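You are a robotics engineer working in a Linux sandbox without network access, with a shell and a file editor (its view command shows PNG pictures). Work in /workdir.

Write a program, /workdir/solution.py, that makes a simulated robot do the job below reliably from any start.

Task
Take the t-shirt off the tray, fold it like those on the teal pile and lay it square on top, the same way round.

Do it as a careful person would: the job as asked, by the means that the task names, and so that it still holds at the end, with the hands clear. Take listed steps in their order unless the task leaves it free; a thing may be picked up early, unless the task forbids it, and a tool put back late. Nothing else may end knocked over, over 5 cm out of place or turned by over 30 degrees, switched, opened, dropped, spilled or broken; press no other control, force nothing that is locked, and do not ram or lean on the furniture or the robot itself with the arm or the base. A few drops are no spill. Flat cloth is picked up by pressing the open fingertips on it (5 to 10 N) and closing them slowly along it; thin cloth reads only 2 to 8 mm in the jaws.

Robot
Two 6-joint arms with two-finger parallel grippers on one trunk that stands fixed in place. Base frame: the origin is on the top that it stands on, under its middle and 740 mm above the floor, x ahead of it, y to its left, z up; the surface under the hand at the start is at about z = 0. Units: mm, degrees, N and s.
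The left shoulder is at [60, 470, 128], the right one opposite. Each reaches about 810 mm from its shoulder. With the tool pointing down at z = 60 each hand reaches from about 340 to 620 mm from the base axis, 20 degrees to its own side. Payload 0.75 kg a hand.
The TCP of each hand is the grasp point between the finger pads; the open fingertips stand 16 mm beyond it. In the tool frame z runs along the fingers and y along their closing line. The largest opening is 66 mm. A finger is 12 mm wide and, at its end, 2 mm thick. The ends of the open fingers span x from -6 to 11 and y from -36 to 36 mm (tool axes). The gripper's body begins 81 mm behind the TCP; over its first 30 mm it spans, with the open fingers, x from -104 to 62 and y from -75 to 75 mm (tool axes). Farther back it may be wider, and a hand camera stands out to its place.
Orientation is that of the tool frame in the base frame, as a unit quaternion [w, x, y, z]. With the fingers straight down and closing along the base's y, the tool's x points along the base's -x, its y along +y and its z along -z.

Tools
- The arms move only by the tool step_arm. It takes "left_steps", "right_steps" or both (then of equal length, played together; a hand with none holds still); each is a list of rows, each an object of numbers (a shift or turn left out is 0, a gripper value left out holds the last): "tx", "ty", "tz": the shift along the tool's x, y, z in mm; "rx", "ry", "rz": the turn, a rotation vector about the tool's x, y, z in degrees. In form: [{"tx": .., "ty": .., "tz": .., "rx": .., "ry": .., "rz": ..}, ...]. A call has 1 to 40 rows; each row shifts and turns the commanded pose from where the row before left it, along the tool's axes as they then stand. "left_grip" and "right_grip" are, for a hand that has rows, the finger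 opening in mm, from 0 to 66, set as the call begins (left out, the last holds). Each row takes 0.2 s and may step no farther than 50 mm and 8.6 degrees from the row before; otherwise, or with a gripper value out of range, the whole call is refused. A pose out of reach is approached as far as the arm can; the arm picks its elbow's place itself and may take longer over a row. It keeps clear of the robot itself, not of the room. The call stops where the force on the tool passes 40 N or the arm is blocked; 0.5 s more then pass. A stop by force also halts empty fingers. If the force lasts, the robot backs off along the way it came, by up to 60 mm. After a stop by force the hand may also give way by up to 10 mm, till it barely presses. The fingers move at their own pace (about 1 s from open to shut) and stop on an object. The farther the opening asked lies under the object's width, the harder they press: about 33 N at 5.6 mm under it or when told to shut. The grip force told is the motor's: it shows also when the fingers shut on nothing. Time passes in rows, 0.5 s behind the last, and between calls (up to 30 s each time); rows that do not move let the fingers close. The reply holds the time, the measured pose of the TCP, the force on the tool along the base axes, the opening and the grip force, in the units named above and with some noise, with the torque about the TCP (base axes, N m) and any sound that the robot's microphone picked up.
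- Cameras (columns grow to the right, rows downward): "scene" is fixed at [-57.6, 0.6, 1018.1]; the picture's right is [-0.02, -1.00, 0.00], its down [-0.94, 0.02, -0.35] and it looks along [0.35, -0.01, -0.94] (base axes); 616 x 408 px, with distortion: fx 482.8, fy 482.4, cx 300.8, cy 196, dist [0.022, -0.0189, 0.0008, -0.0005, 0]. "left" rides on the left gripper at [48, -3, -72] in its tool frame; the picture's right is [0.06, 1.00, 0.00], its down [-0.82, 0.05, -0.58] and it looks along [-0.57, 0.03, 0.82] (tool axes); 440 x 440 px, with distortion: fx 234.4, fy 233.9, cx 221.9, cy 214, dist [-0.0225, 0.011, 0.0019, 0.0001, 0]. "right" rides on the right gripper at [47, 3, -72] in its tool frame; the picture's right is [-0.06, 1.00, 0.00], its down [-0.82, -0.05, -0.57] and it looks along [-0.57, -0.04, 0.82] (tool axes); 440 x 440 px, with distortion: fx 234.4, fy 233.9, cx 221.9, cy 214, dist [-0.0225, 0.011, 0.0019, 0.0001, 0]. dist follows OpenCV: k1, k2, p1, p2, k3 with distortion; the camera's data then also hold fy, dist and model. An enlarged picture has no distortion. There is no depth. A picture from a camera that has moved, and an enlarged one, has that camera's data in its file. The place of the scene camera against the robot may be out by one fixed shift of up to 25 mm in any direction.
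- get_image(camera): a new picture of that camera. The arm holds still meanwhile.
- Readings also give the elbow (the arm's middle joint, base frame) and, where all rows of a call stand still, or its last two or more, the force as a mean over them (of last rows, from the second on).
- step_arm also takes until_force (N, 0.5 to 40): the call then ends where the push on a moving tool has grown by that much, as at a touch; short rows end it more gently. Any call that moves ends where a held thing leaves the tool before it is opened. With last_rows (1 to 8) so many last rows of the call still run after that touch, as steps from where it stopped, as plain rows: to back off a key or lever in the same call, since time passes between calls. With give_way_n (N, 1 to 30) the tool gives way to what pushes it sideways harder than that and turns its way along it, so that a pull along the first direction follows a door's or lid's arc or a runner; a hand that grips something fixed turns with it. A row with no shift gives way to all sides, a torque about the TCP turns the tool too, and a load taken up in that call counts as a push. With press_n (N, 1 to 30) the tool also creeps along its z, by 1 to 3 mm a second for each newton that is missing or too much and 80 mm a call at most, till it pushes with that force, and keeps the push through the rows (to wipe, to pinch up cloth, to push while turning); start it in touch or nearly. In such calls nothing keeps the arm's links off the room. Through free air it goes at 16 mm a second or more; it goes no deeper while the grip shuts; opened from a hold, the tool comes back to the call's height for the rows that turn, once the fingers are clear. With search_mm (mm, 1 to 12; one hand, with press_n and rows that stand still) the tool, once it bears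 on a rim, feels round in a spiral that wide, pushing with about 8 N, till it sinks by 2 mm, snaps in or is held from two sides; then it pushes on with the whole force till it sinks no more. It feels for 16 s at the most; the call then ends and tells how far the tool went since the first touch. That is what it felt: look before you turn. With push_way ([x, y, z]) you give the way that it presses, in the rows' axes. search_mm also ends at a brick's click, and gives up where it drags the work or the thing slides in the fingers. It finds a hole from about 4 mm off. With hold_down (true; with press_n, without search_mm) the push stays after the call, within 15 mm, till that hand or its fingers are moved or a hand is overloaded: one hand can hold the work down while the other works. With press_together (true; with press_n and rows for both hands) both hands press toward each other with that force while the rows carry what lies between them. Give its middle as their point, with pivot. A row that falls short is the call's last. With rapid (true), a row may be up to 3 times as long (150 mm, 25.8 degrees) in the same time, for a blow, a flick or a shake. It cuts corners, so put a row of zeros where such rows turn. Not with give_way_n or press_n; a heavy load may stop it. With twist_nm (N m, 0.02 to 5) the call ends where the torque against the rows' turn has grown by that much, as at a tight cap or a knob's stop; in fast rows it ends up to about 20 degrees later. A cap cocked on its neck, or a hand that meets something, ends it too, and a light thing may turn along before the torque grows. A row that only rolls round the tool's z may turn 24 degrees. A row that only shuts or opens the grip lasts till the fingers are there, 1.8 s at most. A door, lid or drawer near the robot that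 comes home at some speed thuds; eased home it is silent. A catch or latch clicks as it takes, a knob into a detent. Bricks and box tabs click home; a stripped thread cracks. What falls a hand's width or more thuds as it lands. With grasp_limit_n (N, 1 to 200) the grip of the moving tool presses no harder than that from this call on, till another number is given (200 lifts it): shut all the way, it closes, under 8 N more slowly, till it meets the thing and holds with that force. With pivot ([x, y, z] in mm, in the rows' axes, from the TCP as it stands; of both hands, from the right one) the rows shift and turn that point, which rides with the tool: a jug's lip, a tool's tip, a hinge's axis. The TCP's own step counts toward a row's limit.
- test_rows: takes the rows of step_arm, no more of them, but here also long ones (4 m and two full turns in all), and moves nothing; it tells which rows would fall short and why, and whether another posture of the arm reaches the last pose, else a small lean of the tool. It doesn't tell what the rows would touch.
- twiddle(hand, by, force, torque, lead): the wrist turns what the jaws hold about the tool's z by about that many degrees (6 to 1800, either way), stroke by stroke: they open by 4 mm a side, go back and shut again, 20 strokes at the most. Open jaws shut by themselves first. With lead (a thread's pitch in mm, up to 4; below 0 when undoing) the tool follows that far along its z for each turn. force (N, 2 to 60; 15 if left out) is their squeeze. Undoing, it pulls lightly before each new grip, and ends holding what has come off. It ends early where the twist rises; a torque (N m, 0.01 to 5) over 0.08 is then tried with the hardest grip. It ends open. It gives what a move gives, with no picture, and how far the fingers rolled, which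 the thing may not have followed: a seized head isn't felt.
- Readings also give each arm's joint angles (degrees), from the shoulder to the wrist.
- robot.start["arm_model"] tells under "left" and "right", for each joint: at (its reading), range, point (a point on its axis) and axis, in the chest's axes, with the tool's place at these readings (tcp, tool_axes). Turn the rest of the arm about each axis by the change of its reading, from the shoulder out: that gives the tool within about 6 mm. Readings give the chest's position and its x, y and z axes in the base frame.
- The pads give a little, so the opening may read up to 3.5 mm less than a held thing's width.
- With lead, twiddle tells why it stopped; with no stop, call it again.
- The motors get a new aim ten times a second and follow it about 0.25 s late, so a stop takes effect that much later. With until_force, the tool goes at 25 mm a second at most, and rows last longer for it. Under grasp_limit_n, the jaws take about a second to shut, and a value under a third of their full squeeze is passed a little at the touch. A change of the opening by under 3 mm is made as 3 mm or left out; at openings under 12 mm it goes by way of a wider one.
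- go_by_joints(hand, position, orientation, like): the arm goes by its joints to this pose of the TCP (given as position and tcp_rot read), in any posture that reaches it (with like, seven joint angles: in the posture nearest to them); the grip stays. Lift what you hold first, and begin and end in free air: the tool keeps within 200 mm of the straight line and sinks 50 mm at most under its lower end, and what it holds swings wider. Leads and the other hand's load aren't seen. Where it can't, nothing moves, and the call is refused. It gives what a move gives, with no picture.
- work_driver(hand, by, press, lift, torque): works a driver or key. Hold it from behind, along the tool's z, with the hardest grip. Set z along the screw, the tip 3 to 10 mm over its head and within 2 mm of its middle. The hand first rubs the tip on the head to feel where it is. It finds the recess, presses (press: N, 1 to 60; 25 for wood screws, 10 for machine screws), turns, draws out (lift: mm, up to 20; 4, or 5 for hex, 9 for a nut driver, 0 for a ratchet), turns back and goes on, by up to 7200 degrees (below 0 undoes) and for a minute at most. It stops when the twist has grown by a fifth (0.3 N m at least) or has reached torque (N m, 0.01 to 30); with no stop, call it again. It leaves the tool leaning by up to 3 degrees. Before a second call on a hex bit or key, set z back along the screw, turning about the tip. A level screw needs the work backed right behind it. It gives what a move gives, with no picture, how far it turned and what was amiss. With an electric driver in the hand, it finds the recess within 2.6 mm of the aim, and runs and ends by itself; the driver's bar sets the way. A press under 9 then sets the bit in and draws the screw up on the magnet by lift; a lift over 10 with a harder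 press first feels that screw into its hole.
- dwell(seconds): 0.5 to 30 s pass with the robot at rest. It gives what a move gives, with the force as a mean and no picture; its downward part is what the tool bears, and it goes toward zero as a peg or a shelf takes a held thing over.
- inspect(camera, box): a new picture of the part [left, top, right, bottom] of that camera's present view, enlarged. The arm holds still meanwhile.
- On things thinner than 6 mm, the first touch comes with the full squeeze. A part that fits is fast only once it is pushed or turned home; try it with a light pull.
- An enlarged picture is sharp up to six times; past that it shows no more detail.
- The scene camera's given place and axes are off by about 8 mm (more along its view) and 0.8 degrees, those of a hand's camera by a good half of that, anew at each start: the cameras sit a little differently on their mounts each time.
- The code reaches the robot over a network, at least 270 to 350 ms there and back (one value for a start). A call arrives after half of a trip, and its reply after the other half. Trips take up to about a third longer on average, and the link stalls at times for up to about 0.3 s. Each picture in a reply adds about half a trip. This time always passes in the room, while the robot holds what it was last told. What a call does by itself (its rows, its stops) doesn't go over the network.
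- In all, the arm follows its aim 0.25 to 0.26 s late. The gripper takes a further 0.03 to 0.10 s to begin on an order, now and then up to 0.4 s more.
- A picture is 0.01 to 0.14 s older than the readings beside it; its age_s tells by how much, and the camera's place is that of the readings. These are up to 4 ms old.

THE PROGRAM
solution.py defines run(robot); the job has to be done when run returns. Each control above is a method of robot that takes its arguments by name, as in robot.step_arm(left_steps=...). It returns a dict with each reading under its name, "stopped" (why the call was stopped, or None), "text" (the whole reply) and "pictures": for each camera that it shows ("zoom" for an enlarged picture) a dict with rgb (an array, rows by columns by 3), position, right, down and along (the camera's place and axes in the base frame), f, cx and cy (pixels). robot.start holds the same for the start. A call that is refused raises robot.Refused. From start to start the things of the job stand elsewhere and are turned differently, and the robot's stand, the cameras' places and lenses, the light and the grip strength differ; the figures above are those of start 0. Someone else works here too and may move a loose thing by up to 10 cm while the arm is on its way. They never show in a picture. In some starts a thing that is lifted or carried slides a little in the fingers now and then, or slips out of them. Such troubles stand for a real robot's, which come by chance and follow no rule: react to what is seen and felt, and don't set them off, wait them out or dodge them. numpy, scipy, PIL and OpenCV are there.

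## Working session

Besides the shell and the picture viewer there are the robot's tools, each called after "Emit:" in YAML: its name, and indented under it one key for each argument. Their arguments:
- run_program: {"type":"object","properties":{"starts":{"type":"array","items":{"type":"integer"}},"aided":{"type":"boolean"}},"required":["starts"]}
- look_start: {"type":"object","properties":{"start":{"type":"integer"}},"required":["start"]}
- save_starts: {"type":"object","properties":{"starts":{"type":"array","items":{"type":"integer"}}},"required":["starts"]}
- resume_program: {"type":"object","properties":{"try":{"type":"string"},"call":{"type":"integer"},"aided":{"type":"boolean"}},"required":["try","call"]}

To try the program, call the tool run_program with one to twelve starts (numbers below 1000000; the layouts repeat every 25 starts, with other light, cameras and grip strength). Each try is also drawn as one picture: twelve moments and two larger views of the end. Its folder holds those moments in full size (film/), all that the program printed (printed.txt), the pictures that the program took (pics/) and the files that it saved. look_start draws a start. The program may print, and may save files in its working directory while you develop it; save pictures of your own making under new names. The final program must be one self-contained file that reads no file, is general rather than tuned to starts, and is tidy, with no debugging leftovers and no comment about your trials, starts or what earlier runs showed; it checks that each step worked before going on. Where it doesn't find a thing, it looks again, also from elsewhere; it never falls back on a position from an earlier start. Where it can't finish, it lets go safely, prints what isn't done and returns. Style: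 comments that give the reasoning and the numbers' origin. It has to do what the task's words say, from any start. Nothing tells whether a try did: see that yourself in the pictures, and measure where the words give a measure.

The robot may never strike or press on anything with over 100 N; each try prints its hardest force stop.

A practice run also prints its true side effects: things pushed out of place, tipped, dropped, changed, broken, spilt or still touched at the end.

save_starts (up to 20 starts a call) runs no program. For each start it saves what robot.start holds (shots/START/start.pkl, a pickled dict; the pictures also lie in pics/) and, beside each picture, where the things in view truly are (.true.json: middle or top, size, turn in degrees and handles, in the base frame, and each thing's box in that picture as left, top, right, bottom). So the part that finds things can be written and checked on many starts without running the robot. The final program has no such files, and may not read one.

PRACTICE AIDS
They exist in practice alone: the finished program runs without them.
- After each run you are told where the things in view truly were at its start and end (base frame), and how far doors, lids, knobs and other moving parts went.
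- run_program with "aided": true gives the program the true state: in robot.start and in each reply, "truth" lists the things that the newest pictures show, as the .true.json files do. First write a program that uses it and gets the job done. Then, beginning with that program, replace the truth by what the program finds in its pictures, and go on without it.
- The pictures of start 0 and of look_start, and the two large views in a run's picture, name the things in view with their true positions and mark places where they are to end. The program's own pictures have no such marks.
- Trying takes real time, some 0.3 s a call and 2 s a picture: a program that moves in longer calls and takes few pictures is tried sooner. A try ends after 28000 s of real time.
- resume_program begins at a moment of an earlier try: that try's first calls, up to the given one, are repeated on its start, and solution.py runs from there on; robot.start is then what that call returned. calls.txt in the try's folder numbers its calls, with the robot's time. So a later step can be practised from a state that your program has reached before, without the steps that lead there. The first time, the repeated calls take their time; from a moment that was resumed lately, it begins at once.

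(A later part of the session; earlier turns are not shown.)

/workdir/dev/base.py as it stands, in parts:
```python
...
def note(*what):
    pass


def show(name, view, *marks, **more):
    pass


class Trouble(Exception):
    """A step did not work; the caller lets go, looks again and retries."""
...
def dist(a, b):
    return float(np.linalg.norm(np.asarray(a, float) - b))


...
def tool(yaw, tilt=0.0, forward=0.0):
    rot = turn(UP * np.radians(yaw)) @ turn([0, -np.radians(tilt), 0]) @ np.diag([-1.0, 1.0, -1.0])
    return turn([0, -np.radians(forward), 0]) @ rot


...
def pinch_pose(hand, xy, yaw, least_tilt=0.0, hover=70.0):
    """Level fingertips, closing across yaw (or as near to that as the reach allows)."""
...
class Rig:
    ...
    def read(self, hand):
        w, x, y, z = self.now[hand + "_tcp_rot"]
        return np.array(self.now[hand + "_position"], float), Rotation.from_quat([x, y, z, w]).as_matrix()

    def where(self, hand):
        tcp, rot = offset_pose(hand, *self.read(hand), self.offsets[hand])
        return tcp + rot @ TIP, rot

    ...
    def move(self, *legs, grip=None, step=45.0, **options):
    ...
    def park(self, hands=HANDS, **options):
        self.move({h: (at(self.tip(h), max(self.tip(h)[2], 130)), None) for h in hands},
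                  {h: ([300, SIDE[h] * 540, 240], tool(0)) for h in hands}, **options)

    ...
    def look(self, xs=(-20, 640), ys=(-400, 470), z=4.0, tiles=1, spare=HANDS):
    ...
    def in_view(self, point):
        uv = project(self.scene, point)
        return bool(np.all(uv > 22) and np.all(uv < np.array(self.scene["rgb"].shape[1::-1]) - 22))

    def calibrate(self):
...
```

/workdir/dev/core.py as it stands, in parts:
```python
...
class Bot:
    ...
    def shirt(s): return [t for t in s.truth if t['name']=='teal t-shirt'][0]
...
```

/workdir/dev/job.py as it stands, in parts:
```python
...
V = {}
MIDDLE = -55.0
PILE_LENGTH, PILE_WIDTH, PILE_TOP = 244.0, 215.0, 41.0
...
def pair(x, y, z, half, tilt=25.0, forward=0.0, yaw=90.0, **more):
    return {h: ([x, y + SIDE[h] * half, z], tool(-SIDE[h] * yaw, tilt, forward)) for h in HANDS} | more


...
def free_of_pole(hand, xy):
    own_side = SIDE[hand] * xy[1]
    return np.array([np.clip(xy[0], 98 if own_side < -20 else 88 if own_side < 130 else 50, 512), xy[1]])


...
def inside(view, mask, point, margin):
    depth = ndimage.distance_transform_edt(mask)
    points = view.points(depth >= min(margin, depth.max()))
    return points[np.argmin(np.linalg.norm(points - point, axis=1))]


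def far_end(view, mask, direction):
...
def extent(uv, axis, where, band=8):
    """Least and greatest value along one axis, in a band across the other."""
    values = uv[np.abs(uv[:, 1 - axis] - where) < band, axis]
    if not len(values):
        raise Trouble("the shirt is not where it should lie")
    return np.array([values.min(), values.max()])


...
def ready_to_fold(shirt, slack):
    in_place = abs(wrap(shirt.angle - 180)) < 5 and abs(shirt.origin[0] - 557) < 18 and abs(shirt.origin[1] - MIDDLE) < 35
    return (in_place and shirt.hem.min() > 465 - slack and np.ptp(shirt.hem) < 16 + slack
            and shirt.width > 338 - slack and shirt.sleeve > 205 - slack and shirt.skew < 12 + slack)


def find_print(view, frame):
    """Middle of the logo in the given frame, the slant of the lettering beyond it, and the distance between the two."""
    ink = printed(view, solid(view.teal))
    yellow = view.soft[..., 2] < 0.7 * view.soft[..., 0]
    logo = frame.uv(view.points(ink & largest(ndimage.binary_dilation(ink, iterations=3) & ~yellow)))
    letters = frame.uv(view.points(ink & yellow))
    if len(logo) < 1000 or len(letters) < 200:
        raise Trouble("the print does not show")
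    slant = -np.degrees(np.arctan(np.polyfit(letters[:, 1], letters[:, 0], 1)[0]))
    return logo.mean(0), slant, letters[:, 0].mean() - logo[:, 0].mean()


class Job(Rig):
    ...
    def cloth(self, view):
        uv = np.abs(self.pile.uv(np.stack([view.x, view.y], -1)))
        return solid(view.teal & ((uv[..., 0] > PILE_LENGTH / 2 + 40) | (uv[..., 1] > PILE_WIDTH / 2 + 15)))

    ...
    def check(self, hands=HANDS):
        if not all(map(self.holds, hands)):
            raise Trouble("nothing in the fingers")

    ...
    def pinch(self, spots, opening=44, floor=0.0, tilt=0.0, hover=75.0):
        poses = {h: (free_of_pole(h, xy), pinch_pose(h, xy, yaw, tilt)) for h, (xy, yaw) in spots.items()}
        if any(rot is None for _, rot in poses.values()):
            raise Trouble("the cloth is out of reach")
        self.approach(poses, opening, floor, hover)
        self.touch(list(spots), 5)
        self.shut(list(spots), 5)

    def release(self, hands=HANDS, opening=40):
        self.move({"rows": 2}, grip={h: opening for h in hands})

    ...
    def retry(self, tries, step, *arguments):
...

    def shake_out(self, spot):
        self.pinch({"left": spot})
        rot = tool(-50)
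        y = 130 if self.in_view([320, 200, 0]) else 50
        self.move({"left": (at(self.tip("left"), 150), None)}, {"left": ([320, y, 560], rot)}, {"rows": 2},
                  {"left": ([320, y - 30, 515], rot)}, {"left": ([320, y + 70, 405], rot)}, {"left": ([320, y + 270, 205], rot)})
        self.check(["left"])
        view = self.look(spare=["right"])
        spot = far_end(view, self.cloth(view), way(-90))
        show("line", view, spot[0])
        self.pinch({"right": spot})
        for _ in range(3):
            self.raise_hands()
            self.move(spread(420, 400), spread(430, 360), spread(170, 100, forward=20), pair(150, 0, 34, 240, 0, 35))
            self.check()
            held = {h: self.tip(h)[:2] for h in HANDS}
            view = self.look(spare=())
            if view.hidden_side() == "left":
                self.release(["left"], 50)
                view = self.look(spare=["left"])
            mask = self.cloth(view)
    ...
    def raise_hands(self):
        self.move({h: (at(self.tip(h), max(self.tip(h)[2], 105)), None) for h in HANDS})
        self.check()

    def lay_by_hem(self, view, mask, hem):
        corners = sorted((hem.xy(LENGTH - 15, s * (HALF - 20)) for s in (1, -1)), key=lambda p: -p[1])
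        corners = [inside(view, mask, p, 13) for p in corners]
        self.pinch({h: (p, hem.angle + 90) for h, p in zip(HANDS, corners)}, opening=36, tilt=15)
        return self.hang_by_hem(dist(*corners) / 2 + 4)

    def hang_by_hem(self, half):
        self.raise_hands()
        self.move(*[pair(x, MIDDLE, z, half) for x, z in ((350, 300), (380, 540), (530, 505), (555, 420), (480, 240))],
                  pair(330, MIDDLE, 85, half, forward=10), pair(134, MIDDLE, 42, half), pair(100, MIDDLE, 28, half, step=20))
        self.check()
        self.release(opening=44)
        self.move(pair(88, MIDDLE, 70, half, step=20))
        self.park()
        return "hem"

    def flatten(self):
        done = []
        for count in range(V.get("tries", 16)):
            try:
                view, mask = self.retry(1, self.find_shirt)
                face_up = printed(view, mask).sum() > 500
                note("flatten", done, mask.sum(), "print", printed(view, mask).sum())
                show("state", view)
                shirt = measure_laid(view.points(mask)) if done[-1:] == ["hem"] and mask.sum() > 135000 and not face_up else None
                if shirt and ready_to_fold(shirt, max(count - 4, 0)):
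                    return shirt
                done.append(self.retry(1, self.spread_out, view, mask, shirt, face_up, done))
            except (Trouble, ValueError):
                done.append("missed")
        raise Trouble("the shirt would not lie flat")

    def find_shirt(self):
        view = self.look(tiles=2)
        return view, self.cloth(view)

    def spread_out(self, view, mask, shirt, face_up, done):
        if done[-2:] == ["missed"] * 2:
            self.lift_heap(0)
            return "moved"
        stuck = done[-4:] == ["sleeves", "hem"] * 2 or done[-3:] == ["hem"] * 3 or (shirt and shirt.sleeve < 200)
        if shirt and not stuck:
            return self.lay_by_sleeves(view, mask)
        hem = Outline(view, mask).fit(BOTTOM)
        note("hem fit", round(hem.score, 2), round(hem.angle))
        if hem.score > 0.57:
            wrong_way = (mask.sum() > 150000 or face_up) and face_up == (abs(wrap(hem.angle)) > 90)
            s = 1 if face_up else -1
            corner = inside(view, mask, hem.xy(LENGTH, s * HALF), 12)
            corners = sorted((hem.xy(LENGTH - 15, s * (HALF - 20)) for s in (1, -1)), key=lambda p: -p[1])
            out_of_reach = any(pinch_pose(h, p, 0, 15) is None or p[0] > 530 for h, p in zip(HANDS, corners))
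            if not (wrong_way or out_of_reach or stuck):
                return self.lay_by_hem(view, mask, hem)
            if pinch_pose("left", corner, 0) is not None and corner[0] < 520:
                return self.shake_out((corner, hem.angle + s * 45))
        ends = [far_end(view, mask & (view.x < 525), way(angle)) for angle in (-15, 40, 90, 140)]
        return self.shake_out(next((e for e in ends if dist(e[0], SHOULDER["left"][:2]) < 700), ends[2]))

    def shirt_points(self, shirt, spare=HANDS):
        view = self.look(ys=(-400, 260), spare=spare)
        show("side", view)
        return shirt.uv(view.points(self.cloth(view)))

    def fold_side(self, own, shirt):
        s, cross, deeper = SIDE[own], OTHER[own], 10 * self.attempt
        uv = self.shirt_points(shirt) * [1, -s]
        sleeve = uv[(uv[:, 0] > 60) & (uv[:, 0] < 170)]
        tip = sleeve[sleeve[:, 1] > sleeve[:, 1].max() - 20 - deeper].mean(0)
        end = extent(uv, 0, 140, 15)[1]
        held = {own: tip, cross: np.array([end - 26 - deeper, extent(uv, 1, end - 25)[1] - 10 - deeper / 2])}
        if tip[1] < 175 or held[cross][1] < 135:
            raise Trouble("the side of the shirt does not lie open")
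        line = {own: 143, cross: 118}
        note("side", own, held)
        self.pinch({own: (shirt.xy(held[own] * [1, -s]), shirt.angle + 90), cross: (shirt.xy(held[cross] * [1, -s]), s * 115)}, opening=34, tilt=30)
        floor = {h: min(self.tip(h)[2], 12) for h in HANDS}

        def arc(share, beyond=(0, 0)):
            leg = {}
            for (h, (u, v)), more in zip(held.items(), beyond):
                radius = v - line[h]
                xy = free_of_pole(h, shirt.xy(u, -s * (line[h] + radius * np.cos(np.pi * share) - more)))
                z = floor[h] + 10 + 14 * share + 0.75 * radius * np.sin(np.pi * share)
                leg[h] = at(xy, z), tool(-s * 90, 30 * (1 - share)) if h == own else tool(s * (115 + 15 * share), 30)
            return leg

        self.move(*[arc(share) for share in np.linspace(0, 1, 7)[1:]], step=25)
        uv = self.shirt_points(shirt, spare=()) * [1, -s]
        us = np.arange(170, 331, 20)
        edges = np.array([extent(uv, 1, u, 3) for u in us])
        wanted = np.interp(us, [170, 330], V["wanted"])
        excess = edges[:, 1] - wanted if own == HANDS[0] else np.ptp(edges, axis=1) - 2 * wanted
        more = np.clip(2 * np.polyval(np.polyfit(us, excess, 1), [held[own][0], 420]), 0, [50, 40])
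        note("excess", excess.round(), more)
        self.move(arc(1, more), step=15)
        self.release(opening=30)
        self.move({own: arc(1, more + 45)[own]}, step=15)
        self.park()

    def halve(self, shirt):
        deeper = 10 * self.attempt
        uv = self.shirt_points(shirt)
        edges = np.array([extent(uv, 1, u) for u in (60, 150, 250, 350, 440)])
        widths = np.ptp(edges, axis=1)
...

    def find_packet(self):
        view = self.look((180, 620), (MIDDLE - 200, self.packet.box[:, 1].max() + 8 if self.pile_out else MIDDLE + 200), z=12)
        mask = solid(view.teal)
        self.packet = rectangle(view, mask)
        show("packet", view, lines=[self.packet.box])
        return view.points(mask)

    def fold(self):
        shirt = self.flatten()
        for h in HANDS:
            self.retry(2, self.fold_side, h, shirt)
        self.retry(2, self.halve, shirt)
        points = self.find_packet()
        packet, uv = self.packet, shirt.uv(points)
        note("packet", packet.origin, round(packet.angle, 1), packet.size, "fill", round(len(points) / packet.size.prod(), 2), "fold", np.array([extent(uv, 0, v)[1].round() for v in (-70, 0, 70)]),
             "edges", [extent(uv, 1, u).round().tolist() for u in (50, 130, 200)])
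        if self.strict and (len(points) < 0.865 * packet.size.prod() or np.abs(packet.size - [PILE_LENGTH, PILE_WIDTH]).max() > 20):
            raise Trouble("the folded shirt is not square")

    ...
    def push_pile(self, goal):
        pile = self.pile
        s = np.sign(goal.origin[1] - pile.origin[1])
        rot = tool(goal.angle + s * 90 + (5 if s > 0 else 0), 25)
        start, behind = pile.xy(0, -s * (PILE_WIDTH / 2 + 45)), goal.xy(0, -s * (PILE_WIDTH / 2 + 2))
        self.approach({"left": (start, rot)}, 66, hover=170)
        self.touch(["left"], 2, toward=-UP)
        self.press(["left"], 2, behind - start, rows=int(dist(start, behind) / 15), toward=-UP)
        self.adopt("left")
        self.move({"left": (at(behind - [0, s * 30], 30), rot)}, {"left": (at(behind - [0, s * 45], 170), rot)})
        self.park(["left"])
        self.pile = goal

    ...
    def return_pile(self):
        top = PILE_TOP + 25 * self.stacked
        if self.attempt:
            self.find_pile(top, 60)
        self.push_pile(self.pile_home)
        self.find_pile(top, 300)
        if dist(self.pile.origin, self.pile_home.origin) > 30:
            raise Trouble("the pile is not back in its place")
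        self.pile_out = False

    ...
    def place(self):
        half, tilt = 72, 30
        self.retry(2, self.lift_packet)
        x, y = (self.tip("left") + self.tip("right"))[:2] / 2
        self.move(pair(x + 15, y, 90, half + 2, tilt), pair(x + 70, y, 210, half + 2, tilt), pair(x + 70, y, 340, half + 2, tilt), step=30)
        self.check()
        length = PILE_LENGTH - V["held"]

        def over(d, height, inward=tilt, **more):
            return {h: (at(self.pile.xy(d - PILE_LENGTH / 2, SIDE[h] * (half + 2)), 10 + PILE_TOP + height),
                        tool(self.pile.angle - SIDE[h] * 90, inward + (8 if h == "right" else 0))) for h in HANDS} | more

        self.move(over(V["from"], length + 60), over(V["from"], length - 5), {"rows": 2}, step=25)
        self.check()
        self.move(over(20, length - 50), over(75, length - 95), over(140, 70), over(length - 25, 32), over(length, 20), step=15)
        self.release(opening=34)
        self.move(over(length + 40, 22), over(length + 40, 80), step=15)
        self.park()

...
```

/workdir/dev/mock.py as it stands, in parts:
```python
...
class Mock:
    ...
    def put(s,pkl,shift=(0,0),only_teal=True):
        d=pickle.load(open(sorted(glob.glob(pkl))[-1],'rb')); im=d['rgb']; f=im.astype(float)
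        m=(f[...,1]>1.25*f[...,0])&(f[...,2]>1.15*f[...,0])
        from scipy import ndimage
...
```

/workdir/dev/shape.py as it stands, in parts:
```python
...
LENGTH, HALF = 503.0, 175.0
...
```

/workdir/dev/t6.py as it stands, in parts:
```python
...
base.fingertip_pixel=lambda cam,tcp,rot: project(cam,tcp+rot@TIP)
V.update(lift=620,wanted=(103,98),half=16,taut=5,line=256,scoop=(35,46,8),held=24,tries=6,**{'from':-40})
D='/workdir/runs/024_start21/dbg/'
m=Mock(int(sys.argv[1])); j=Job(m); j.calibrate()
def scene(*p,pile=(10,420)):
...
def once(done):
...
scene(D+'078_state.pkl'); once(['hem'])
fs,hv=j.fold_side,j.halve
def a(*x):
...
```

View /workdir/v.png

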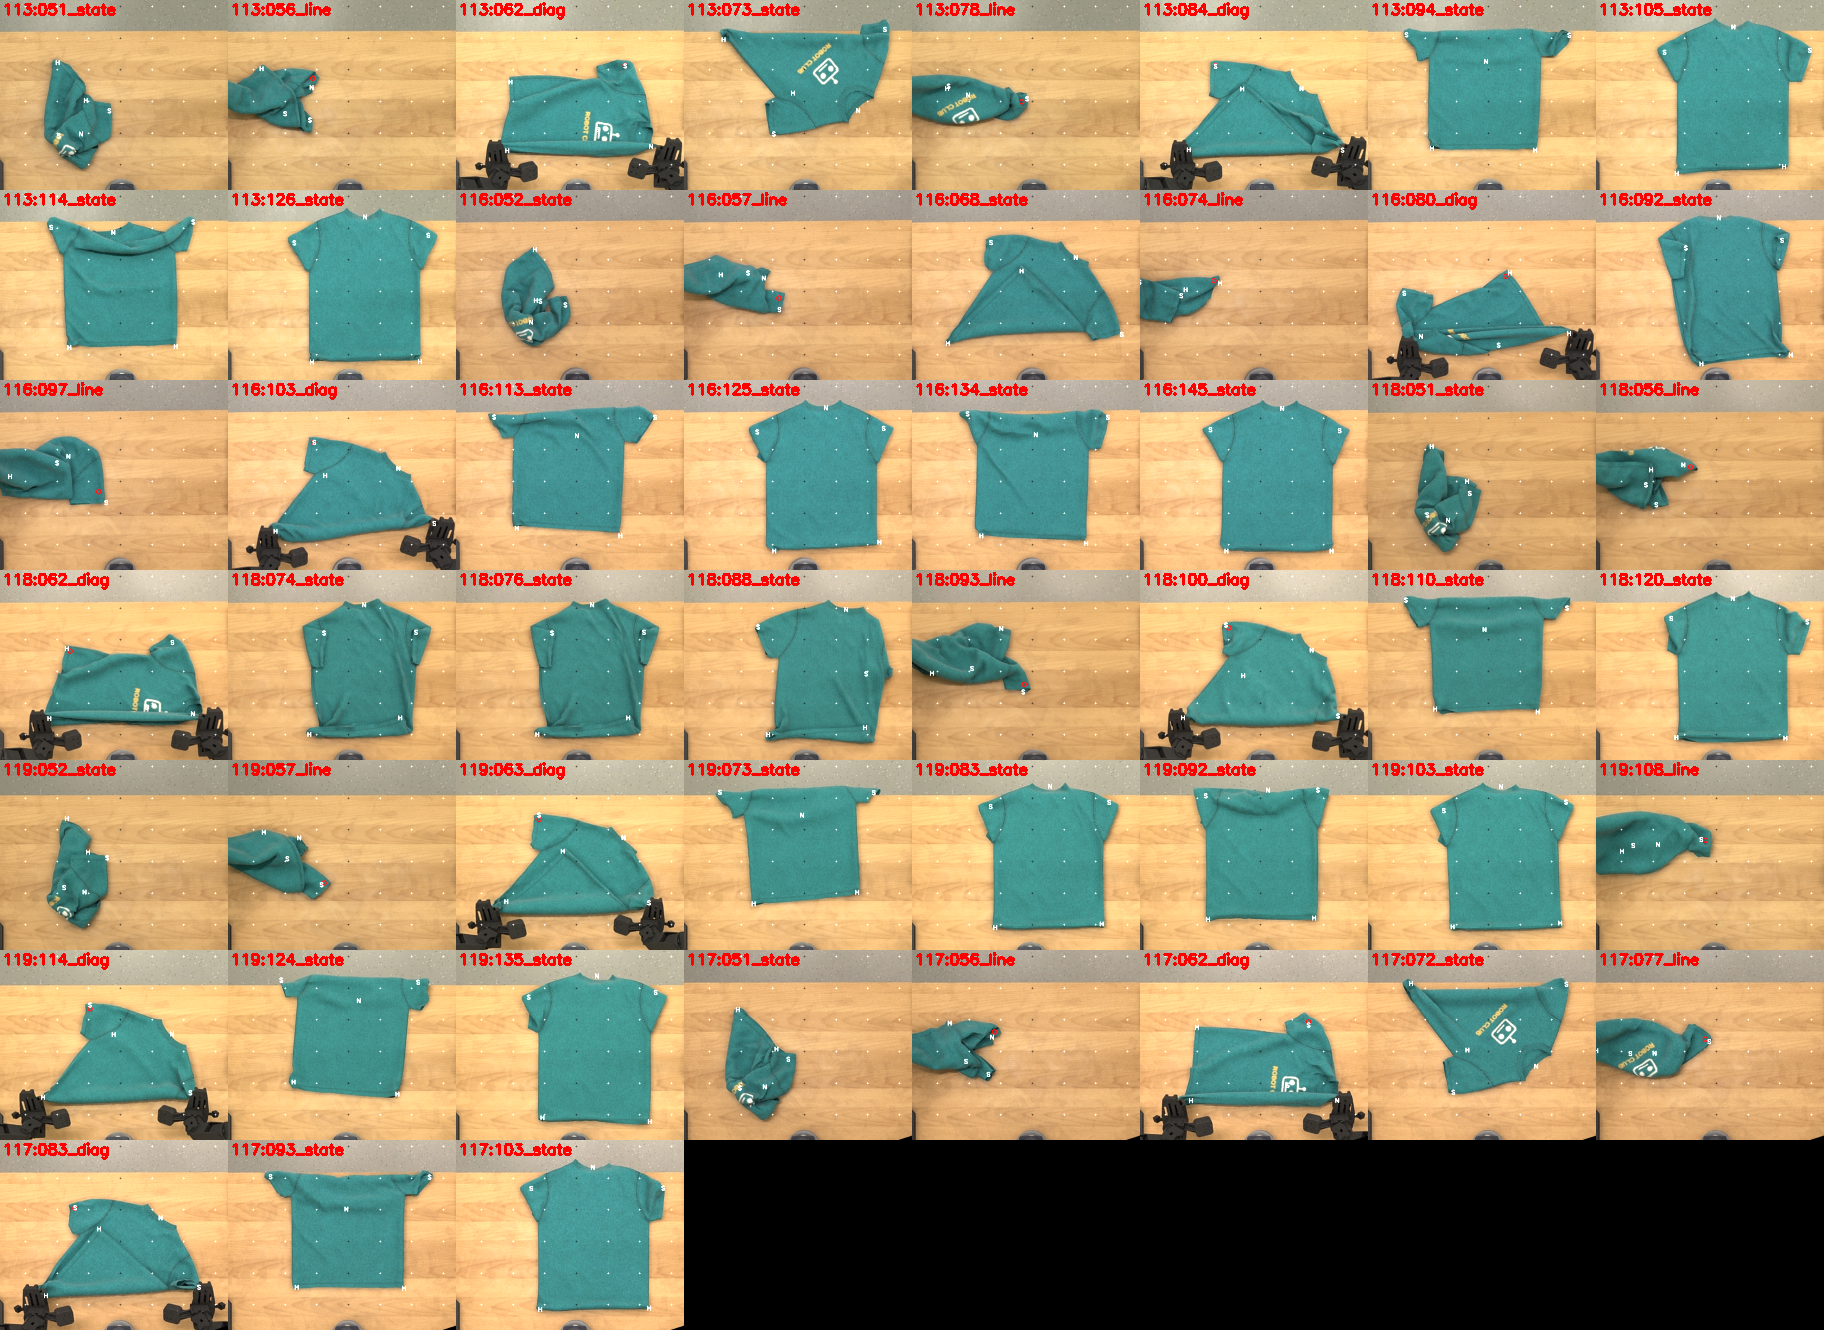

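```bash
cd /workdir/dev; python3 - <<'E'
s=open('job.py').read()
def between(a,b,new):
    global s
    i=s.index(a); j=s.index(b,i); s=s[:i]+new+s[j:]
between('    return (in_place and shirt.hem.min()','def find_print','''    return (in_place and shirt.hem.min() > 455 - slack and np.ptp(shirt.hem) < 22 + slack
            and shirt.width > 336 - slack and shirt.sleeve > 205 - slack and shirt.skew < 13 + slack)


''')
between('    def shake_out(self, spot):','        for _ in range(3):\n            self.raise_hands()','''    def draw_out(self, spot):
        rot = tool(-50)
        y = 130 if self.in_view([320, 200, 0]) else 50
        for _ in range(3):
            self.pinch({"left": spot})
            self.move({"left": (at(self.tip("left"), 150), None)}, {"left": ([320, y, 560], rot)}, {"rows": 2},
                      {"left": ([320, y - 30, 515], rot)}, {"left": ([320, y + 70, 405], rot)}, {"left": ([320, y + 270, 205], rot)})
            self.check(["left"])
            view = self.look(spare=["right"])
            spot = far_end(view, self.cloth(view), way(-90))
            show("line", view, spot[0])
            if spot[0][1] < y + 60 and pinch_pose("right", *spot) is not None:
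                return spot
            self.move({"left": ([320, y + 150, 400], rot)}, {"left": ([320, -100, 400], rot)}, {"left": ([320, -100, 230], rot)},
                      {"left": ([320, 150, 50], rot)})
            self.release(["left"], 50)
            self.park(["left"])
            view, mask = self.find_shirt()
            spot = far_end(view, mask, way(-90))
            show("line", view, spot[0])
        raise Trouble("no corner of the shirt comes free")

    def shake_out(self, spot):
        self.pinch({"right": self.draw_out(spot)})
''')
between('    def lay_by_hem(','    def hang_by_hem','''    def lay_by_hem(self, view, mask, corners, angle):
        corners = [inside(view, mask, p, 13) for p in corners]
        crossed, half = corners[0][1] < corners[1][1] - 100, dist(*corners) / 2 + 4
        self.pinch({h: (p, angle + 90) for h, p in zip(HANDS, corners[::-1] if crossed else corners)}, opening=36, tilt=15)
        if crossed:
            self.swap_hands(half)
        return self.hang_by_hem(half)

    def swap_hands(self, half):
        def crosswise(y, z):
            return {"left": ([305 - half, y, z], tool(-105, 25)), "right": ([305 + half, y, z], tool(60, 25))}

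        self.raise_hands()
        self.move(pair(350, MIDDLE, 300, half), pair(380, MIDDLE, 500, half),
                  *[crosswise(y, z) for y, z in ((-130, 470), (-140, 340), (-50, 160), (40, 60), (80, 36))])
        self.check()
        self.release()
        self.park()
        view, mask = self.find_shirt()
        spots = {h: far_end(view, mask & (np.hypot(view.x - 305 - SIDE[h] * half, view.y - 80) < 80), way(90 - SIDE[h] * 45))[0] for h in HANDS}
        show("open", view, *spots.values())
        self.pinch({"left": (spots["left"], 0), "right": (spots["right"], 110)}, opening=40, tilt=15)

''')
s=s.replace('''    def flatten(self):
        done = []
''','''    def flatten(self):
        done = ["hem"] if self.attempt else []
''')
between('''        if hem.score > 0.57:''','    def shirt_points','''        if hem.score > 0.57:
            s = 1 if face_up else -1
            corners = [hem.xy(LENGTH - 15, s * SIDE[h] * (HALF - 20)) for h in HANDS]
            takers = HANDS[::-1] if corners[0][1] < corners[1][1] - 100 else HANDS
            if not stuck and all(pinch_pose(h, p, 0, 15) is not None and p[0] < 530 for h, p in zip(takers, corners)):
                return self.lay_by_hem(view, mask, corners, hem.angle)
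            corner = inside(view, mask, hem.xy(LENGTH, s * HALF), 12)
            if pinch_pose("left", corner, 0) is not None and corner[0] < 520:
                return self.shake_out((corner, hem.angle + s * 45))
        angles = (135, 90) if done[-1:] == ["hem"] else (-15, 40, 90)
        ends = [far_end(view, mask & (view.x < 525), way(angle)) for angle in angles]
        return self.shake_out(next((e for e in ends if 260 < dist(e[0], SHOULDER["left"][:2]) < 700), ends[-1]))

''')
between('    def fold_side(','    def find_packet','''    def fold_side(self, own, shirt):
        s, cross, deeper = SIDE[own], OTHER[own], 8 * self.attempt
        uv = self.shirt_points(shirt) * [1, -s]
        sleeve = uv[(uv[:, 0] > 60) & (uv[:, 0] < 170)]
        tip = sleeve[sleeve[:, 1] > sleeve[:, 1].max() - 20 - deeper].mean(0)
        end = extent(uv, 0, 140, 15)[1]
        held = {own: tip, cross: np.array([end - 26 - deeper, extent(uv, 1, end - 25)[1] - 12 - deeper])}
        if tip[1] < 165 or held[cross][1] < 125:
            raise Trouble("the side of the shirt does not lie open")
        line = {own: 138, cross: V["cross"]}
        note("side", own, held)
        self.pinch({own: (shirt.xy(held[own] * [1, -s]), shirt.angle + 90), cross: (shirt.xy(held[cross] * [1, -s]), s * 115)}, opening=34, tilt=30)
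        floor = {h: min(self.tip(h)[2], 12) + V["sag"] * np.clip((dist(self.tip(h)[:2], SHOULDER[h][:2]) - 450) / 12, 8, 20) for h in HANDS}

        def arc(share, beyond=(0, 0), up=0):
            leg = {}
            for (h, (u, v)), more in zip(held.items(), beyond):
                radius = v - line[h]
                u -= V["span"] * min(3 * share, 1) * (h == own)
                xy = free_of_pole(h, shirt.xy(u, -s * (line[h] + radius * np.cos(np.pi * share) - more)))
                z = floor[h] + 10 + up + 14 * share + 0.75 * radius * np.sin(np.pi * share)
                leg[h] = at(xy, z), tool(-s * 90, 30 * (1 - share)) if h == own else tool(s * (115 + 15 * share), 30)
            return leg

        self.move(*[arc(share) for share in np.linspace(0, 1, 7)[1:]], step=25)
        more, us = np.zeros(2), np.arange(170, 291, 20)
        for _ in range(3):
            uv = self.shirt_points(shirt, spare=()) * [1, -s]
            edges = np.array([extent(uv, 1, u, 3) for u in us])
            excess = edges[:, 1] - 103 if own == HANDS[0] else np.ptp(edges, axis=1) - 200
            excess = np.array([np.polyval(np.polyfit(us, excess, 1), 130), extent(uv, 1, 330, 3)[1] - 104])
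            note("excess", edges[:, 1].round(), excess, more)
            if excess.max() < 3:
                break
            more = np.minimum(more + np.clip(excess * [1.6, 1.0], 0, 25), [65, 20])
            self.move(arc(1, more), step=15)
        self.release(opening=30)
        self.move({own: arc(1, more + 40, 20)[own]}, step=15)
        self.park()

    def check_strip(self, shirt):
        uv = self.shirt_points(shirt)
        edges = np.array([extent(uv, 1, u) for u in (60, 150, 250, 350, 440)])
        widths = np.ptp(edges, axis=1)
        note("strip", edges.round().tolist(), widths)
        if self.strict and not (186 < widths[:3].max() < 226 and 150 < widths.min() and widths[3:].max() < 222):
            raise Trouble("the sides are not folded straight")

    def halve(self, shirt):
        deeper = 10 * self.attempt
        uv = self.shirt_points(shirt)
        at_top, hem = extent(uv, 1, 60).mean(), extent(uv, 1, 435)
        at_hem, half = hem.mean(), np.ptp(hem) / 2 - V["half"]
        spots = {h: free_of_pole(h, shirt.xy(extent(uv, 0, at_hem - SIDE[h] * half)[1] - 16 - deeper, at_hem - SIDE[h] * half)) for h in HANDS}
        held = {h: shirt.uv(xy)[0] for h, xy in spots.items()}
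        note("hem", held)
        self.pinch({h: (xy, shirt.angle + 90) for h, xy in spots.items()}, opening=36, tilt=33)
        floor = {h: min(self.tip(h)[2], 12) for h in HANDS}

        def arc(share, beyond=0.0, up=0.0):
            leg = {}
            for h in HANDS:
                radius = held[h] - V["line"]
                xy = shirt.xy(V["line"] + radius * np.cos(np.pi * share) - beyond,
                              at_hem + (at_top - at_hem) * share - SIDE[h] * (half + V["taut"] * min(4 * share, 1)))
                leg[h] = at(xy, floor[h] + 10 + up + 22 * share + 0.8 * radius * np.sin(np.pi * share)), tool(shirt.angle + SIDE[h] * 90, 33)
            return leg

        self.move(*[arc(share) for share in np.linspace(0, 1, 9)[1:]], step=30)
        self.release(opening=30)
        self.move(arc(1, 35, 0), arc(1, 40, 60), step=15)
        self.park()

''')
s=s.replace('''            self.retry(2, self.fold_side, h, shirt)
''','''            self.retry(3, self.fold_side, h, shirt)
        self.check_strip(shirt)
''').replace("self.retry(2, self.halve, shirt)","self.retry(3, self.halve, shirt)").replace("len(points) < 0.865 *","len(points) < 0.84 *")
s=s.replace('''        rot = tool(goal.angle + s * 90 + (5 if s > 0 else 0), 25)
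''','''        rot = tool(s * 90 - np.clip(s * (goal.origin[0] - pile.origin[0]) / 6, -8, 8) + (1 if s > 0 else 0), 25)
''')
s=s.replace("if dist(self.pile.origin, self.pile_home.origin) > 30:","if dist(self.pile.origin, self.pile_home.origin) > 36:")
between('''        def over(d, height''','''        self.release(opening=34)''','''        sag = {h: 0.0 for h in HANDS}

        def over(d, height):
            return {h: (at(self.pile.xy(d - PILE_LENGTH / 2, SIDE[h] * (half + 2)), PILE_TOP + height + sag[h]),
                        tool(self.pile.angle - SIDE[h] * 90, tilt + (8 if h == "right" else 0))) for h in HANDS}

        self.move(over(V["from"], length + 85), over(V["from"], length + 40), {"rows": 2}, step=25)
        self.check()
        sag = {h: np.clip(self.tip(h)[2] - self.where(h)[0][2], 0, 30) for h in HANDS}
        self.move(over(V["from"], length - 9), step=15)
        self.move(over(20, length - 54), over(75, length - 99), over(140, 68), over(length - 25, 36), over(length, 25), step=15)
''')
s=s.replace("self.move(over(length + 40, 22), over(length + 40, 80), step=15)","self.move(over(length + 40, 28), over(length + 40, 85), step=15)")
open('job.py','w').write(s)
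t=open('t6.py').read()
t=t.replace("V.update(","V.update(cross=105,sag=1,span=8,").replace("j.calibrate()","j.calibrate(); j.attempt=0")
t=t.replace("fs,hv=j.fold_side","""scene('/workdir/runs/031_start115/dbg/235_state.pkl'); rl=j.release; j.release=lambda *a,**k:(rl(*a,**k),scene(),m.put('/workdir/runs/031_start121/dbg/181_state.pkl',(-70,-130))); once(['hem']); j.release=rl
scene(D+'078_state.pkl')
fs,hv=j.fold_side""")
open('t6.py','w').write(t)
E
python3 t6.py 21 2>&1 | tail -20; grep -v '^\[[0-9]* [0-9]*s [0-9]*r\]    ' /tmp/mock_start21/log.txt | tail -42 | cut -c1-200
```

```text
sleeves
shaken
hem
sleeves
hem
sleeves
sleeves
the shirt does not lie square on the pile
[79 55s 9r] grip? 0.53 0.86 True
[79 55s 9r] diag right diagonal
[86 61s 10r] corner 1.5 2.3
[86 61s 10r] grip? 0.53 0.86 True
[86 61s 10r] diag right diagonal
[93 67s 11r] corner 1.5 2.3
[93 67s 11r] grip? 0.53 0.86 True
[93 67s 11r] diag right diagonal
[110 82s 12r] corner 2.2 0.1
[110 82s 12r] grip? 0.59 0.79 True
[110 82s 12r] diag right hem
[131 101s 14r] grip? 0.38 0.81 False
[131 101s 14r] diag left sleeves
[141 109s 15r] hem fit 0.92 -175
[151 117s 16r] laid [561.8 -47.5] -179.8 [491.2 487.8 480.4] 351 224 0
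[160 124s 16r] laid [540.3 -47.6] -179.0 [451.  457.3 448.8] 336 214 5
[169 131s 17r] laid [561.8 -47.5] -179.8 [491.2 487.8 480.4] 351 224 0
[170 131s 17r] side left {'left': array([ 95.7, 211.4]), 'right': array([465.2, 166.6])}
[175 135s 18r] excess [195. 185. 175. 176. 176. 176. 176.] [90.7 72. ] [0. 0.]
[177 136s 18r] excess [195. 185. 175. 176. 176. 176. 176.] [90.7 72. ] [25. 20.]
[179 137s 18r] excess [195. 185. 175. 176. 176. 176. 176.] [90.7 72. ] [50. 20.]
[184 141s 18r] side right {'right': array([ 98.9, 220. ]), 'left': array([454.4, 163.5])}
[189 145s 19r] excess [194. 186. 176. 175. 175. 175. 175.] [186.8  72. ] [0. 0.]
[191 146s 19r] excess [194. 186. 176. 175. 175. 175. 175.] [186.8  72. ] [25. 20.]
[193 147s 19r] excess [194. 186. 176. 175. 175. 175. 175.] [186.8  72. ] [50. 20.]
[198 151s 20r] strip [[-70.0, 115.0], [-86.0, 102.0], [-106.0, 94.0], [-119.0, 82.0], [-117.0, 58.0]] [185.1 188.1 200.1 201.1 175.1]
[199 151s 20r] hem {'left': np.float64(469.3741159392779), 'right': np.float64(471.94973054630395)}
[207 158s 20r] packet [413.4 -50.9] -2.8 [248.4 207.9] fill 0.87 fold [265. 272. 274.] edges [[-69.0, 111.0], [-84.0, 107.0], [-100.0, 104.0]]
[210 159s 22r] aligned [ 1.2 -0.2  0.1] 0.69 119672
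[212 160s 23r] aligned [1.1 0.2 0.3] 0.6 153083
[214 161s 25r] aligned [0.8 0.3 0.6] 0.64 139892
[215 162s 25r] footprint [309.1 585.9] 0.7 [219.1 202.1]
[221 167s 25r] footprint [309.7 187.7] 1.1 [223.8 204.7]
[233 177s 26r] footprint [294.2 171.7] 2.8 [244.4 204. ]
[233 177s 26r] judge collar [-144.9   -3.8] slant -0.3 spacing 53.2 [-139.9 -118.2] [105.7  89.6]
[234 177s 26r] clear 0 0
[241 183s 27r] clear 35223 0
[249 189s 28r] aligned [ 1.3 -0.2  0.1] 0.71 119672
[251 190s 30r] aligned [1.1 0.1 0.3] 0.61 153083
[253 191s 32r] aligned [0.8 0.3 0.6] 0.66 139892
[254 192s 32r] footprint [308.5 588.8] 0.5 [218.1 202.4]
[260 197s 32r] tray [ 264.  -169.5] 0.0 [330. 259.]
```

```bash
cd /workdir; ls; ls dev; wc -l dev/base.py dev/shape.py dev/job.py; cat solution.py; cat dev/dbg.py
```

```text
dev
m0.png
m1.png
m2.png
montage.py
pics
runs
shots
solution.py
start0
v.png
v1.png
V.json
__pycache__
base.py
base_024.py
base_025.py
calposes.py
caltest.py
caltest2.py
col.py
core.py
crop.py
dbg.py
ev.sh
fix1.pkl
fix12.pkl
fix13.pkl
fix15.pkl
fix18.pkl
fix21.pkl
fix22.pkl
fix24.pkl
fix28.pkl
fix3.pkl
fix7.pkl
fix9.pkl
job.py
job_021.py
job_024.py
job_025.py
job_030.py
job_031.py
lg.sh
mock.py
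pk.py
pv.py
res.py
seq.py
shape.py
sheet.py
t1.py
t2.py
t3.py
t4.py
t5.py
t6.py
t7.py
t8.py
  404 dev/base.py
  113 dev/shape.py
  652 dev/job.py
 1169 total
import os,sys,traceback,json,glob; sys.path.insert(0,'/workdir/dev')
import base,shape,job,dbg
from job import *
dbg.hook(base,shape,job)
def run(robot):
    try: go(robot)
    except Exception: dbg.note(traceback.format_exc()[-700:])
def go(robot):
    k=dbg.start_no()%12
    V.update(wanted=(103,98),half=[16,24][k%2],taut=5,line=258,held=24,tries=8,rounds=5,**{'from':[-30,-20][k//2%2]})
    j=Job(robot); dbg.note(V)
    judge,stack,fold,fetch=j.judge,j.fold_and_stack,j.fold,j.fetch_pile
    def judged():
        try: judge()
        finally:
            dbg.note('TS',[t for t in j.truth if t['name']=='teal t-shirt'],[(t['centre'],t['yaw']) for t in j.truth if 'folded' in t['name']]); dbg.note('CK placed',j.n)
        dbg.note('GOOD')
        if j.now['clock']<560: raise Trouble('forced')
    def fold_and_stack():
        if j.now['clock']>700: return
        dbg.note('ROUND',j.attempt); stack()
    j.judge,j.fold_and_stack=judged,fold_and_stack
    j.work(); dbg.note('END')
"""development hooks: logging, drawings, checkpoints"""
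import os,time,pickle,glob,numpy as np,cv2
T0=time.time(); CUR=[None]
np.set_printoptions(precision=1,suppress=True,linewidth=200)
def start_no(): return int(os.getcwd().split('start')[-1].split('_')[0])
def note(*a):
    r=CUR[0]
    with open('log.txt','a') as f: print(f"[{r.n} {r.now['clock']:.0f}s {time.time()-T0:.0f}r]" if r else '',*a,file=f)
def show(name,view,*marks,lines=(),mask=None):
    os.makedirs('dbg',exist_ok=True); r=CUR[0]; stem=f'dbg/{r.n:03d}_{name}'
    im=view.rgb*(110/max(np.median(view.rgb[view.seen]),1e-3)); im=np.clip(im,0,255).astype(np.uint8).copy()
    pickle.dump(dict(rgb=np.clip(view.rgb*(1 if view.rgb.max()>20 else 100),0,255).astype(np.uint8),x0=view.x0,y0=view.y0,truth=r.truth,tips={h:r.tip(h) for h in r.goal},scale=1 if view.rgb.max()>20 else 100),open(stem+'.pkl','wb'))
    P=lambda p:tuple(int(v) for v in view.px(np.asarray(p,float)[:2]))
    for a in range(-100,700,100):
        for b in range(-600,900,100): cv2.drawMarker(im,P([a,b]),(255,255,255) if b else (0,0,0),0,6)
    if mask is not None: cv2.drawContours(im,cv2.findContours(mask.astype(np.uint8),cv2.RETR_EXTERNAL,1)[0],-1,(255,0,255),1)
    for l in lines: cv2.polylines(im,[np.int32(view.px(np.asarray(l)[:,:2]).round())],True,(255,255,0),1)
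    for m in marks: cv2.circle(im,P(m),7,(255,0,0),2)
    for t in r.truth or []:
        if t['name']=='teal t-shirt':
            for s,p in zip('HHSSN',t['own_corners']+[t['neck']]):
                if p[2]<70: cv2.putText(im,s,(P(p)[0]-6,P(p)[1]+6),0,.6,(255,255,255),2)
    cv2.imwrite(stem+'.png',im[:,:,::-1])
def hook(*mods):
    for m in mods: m.note=note; m.show=show
    Rig=mods[0].Rig; old=Rig.call; init=Rig.__init__
    def __init__(s,robot):
        s.n=0; s.truth=robot.start.get('truth'); CUR[0]=s; init(s,robot)
    def call(s,name,**k):
        r=old(s,name,**k); s.n+=1
        if r.get('truth'): s.truth=r['truth']
        if name=='step_arm':
            x=[l for l in r['text'].split('\n') if not l.startswith(('left_','right_','chest','clock')) and 'joints allow' not in l]
            note('  ',*[f"{h[0]} {s.where(h)[0]} F{np.array(r[h+'_contact_force'])} g{r[h+'_finger_gap']}/{r[h+'_finger_force']:.0f}" for h in ('left','right') if h+'_steps' in k],*x)
        return r
    Rig.__init__=__init__; Rig.call=call
def save(s,name):
    d={k:v for k,v in s.__dict__.items() if k!='robot'}; pickle.dump(d,open(f'st_{s.n}.pkl','wb')); note('CK',name,'call',s.n,truth(s))
def restore(cls,robot,path):
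    s=cls.__new__(cls); s.__dict__.update(pickle.load(open(path,'rb'))); s.robot=robot; CUR[0]=s
    if 'left_position' in robot.start: s.now=robot.start
    return s
def truth(s):
    t=[t for t in s.truth or [] if t['name']=='teal t-shirt']
    return str({k:t[0].get(k) for k in ('own_corners','neck','lies_open','top_z')}).replace('.0','') if t else ''
```

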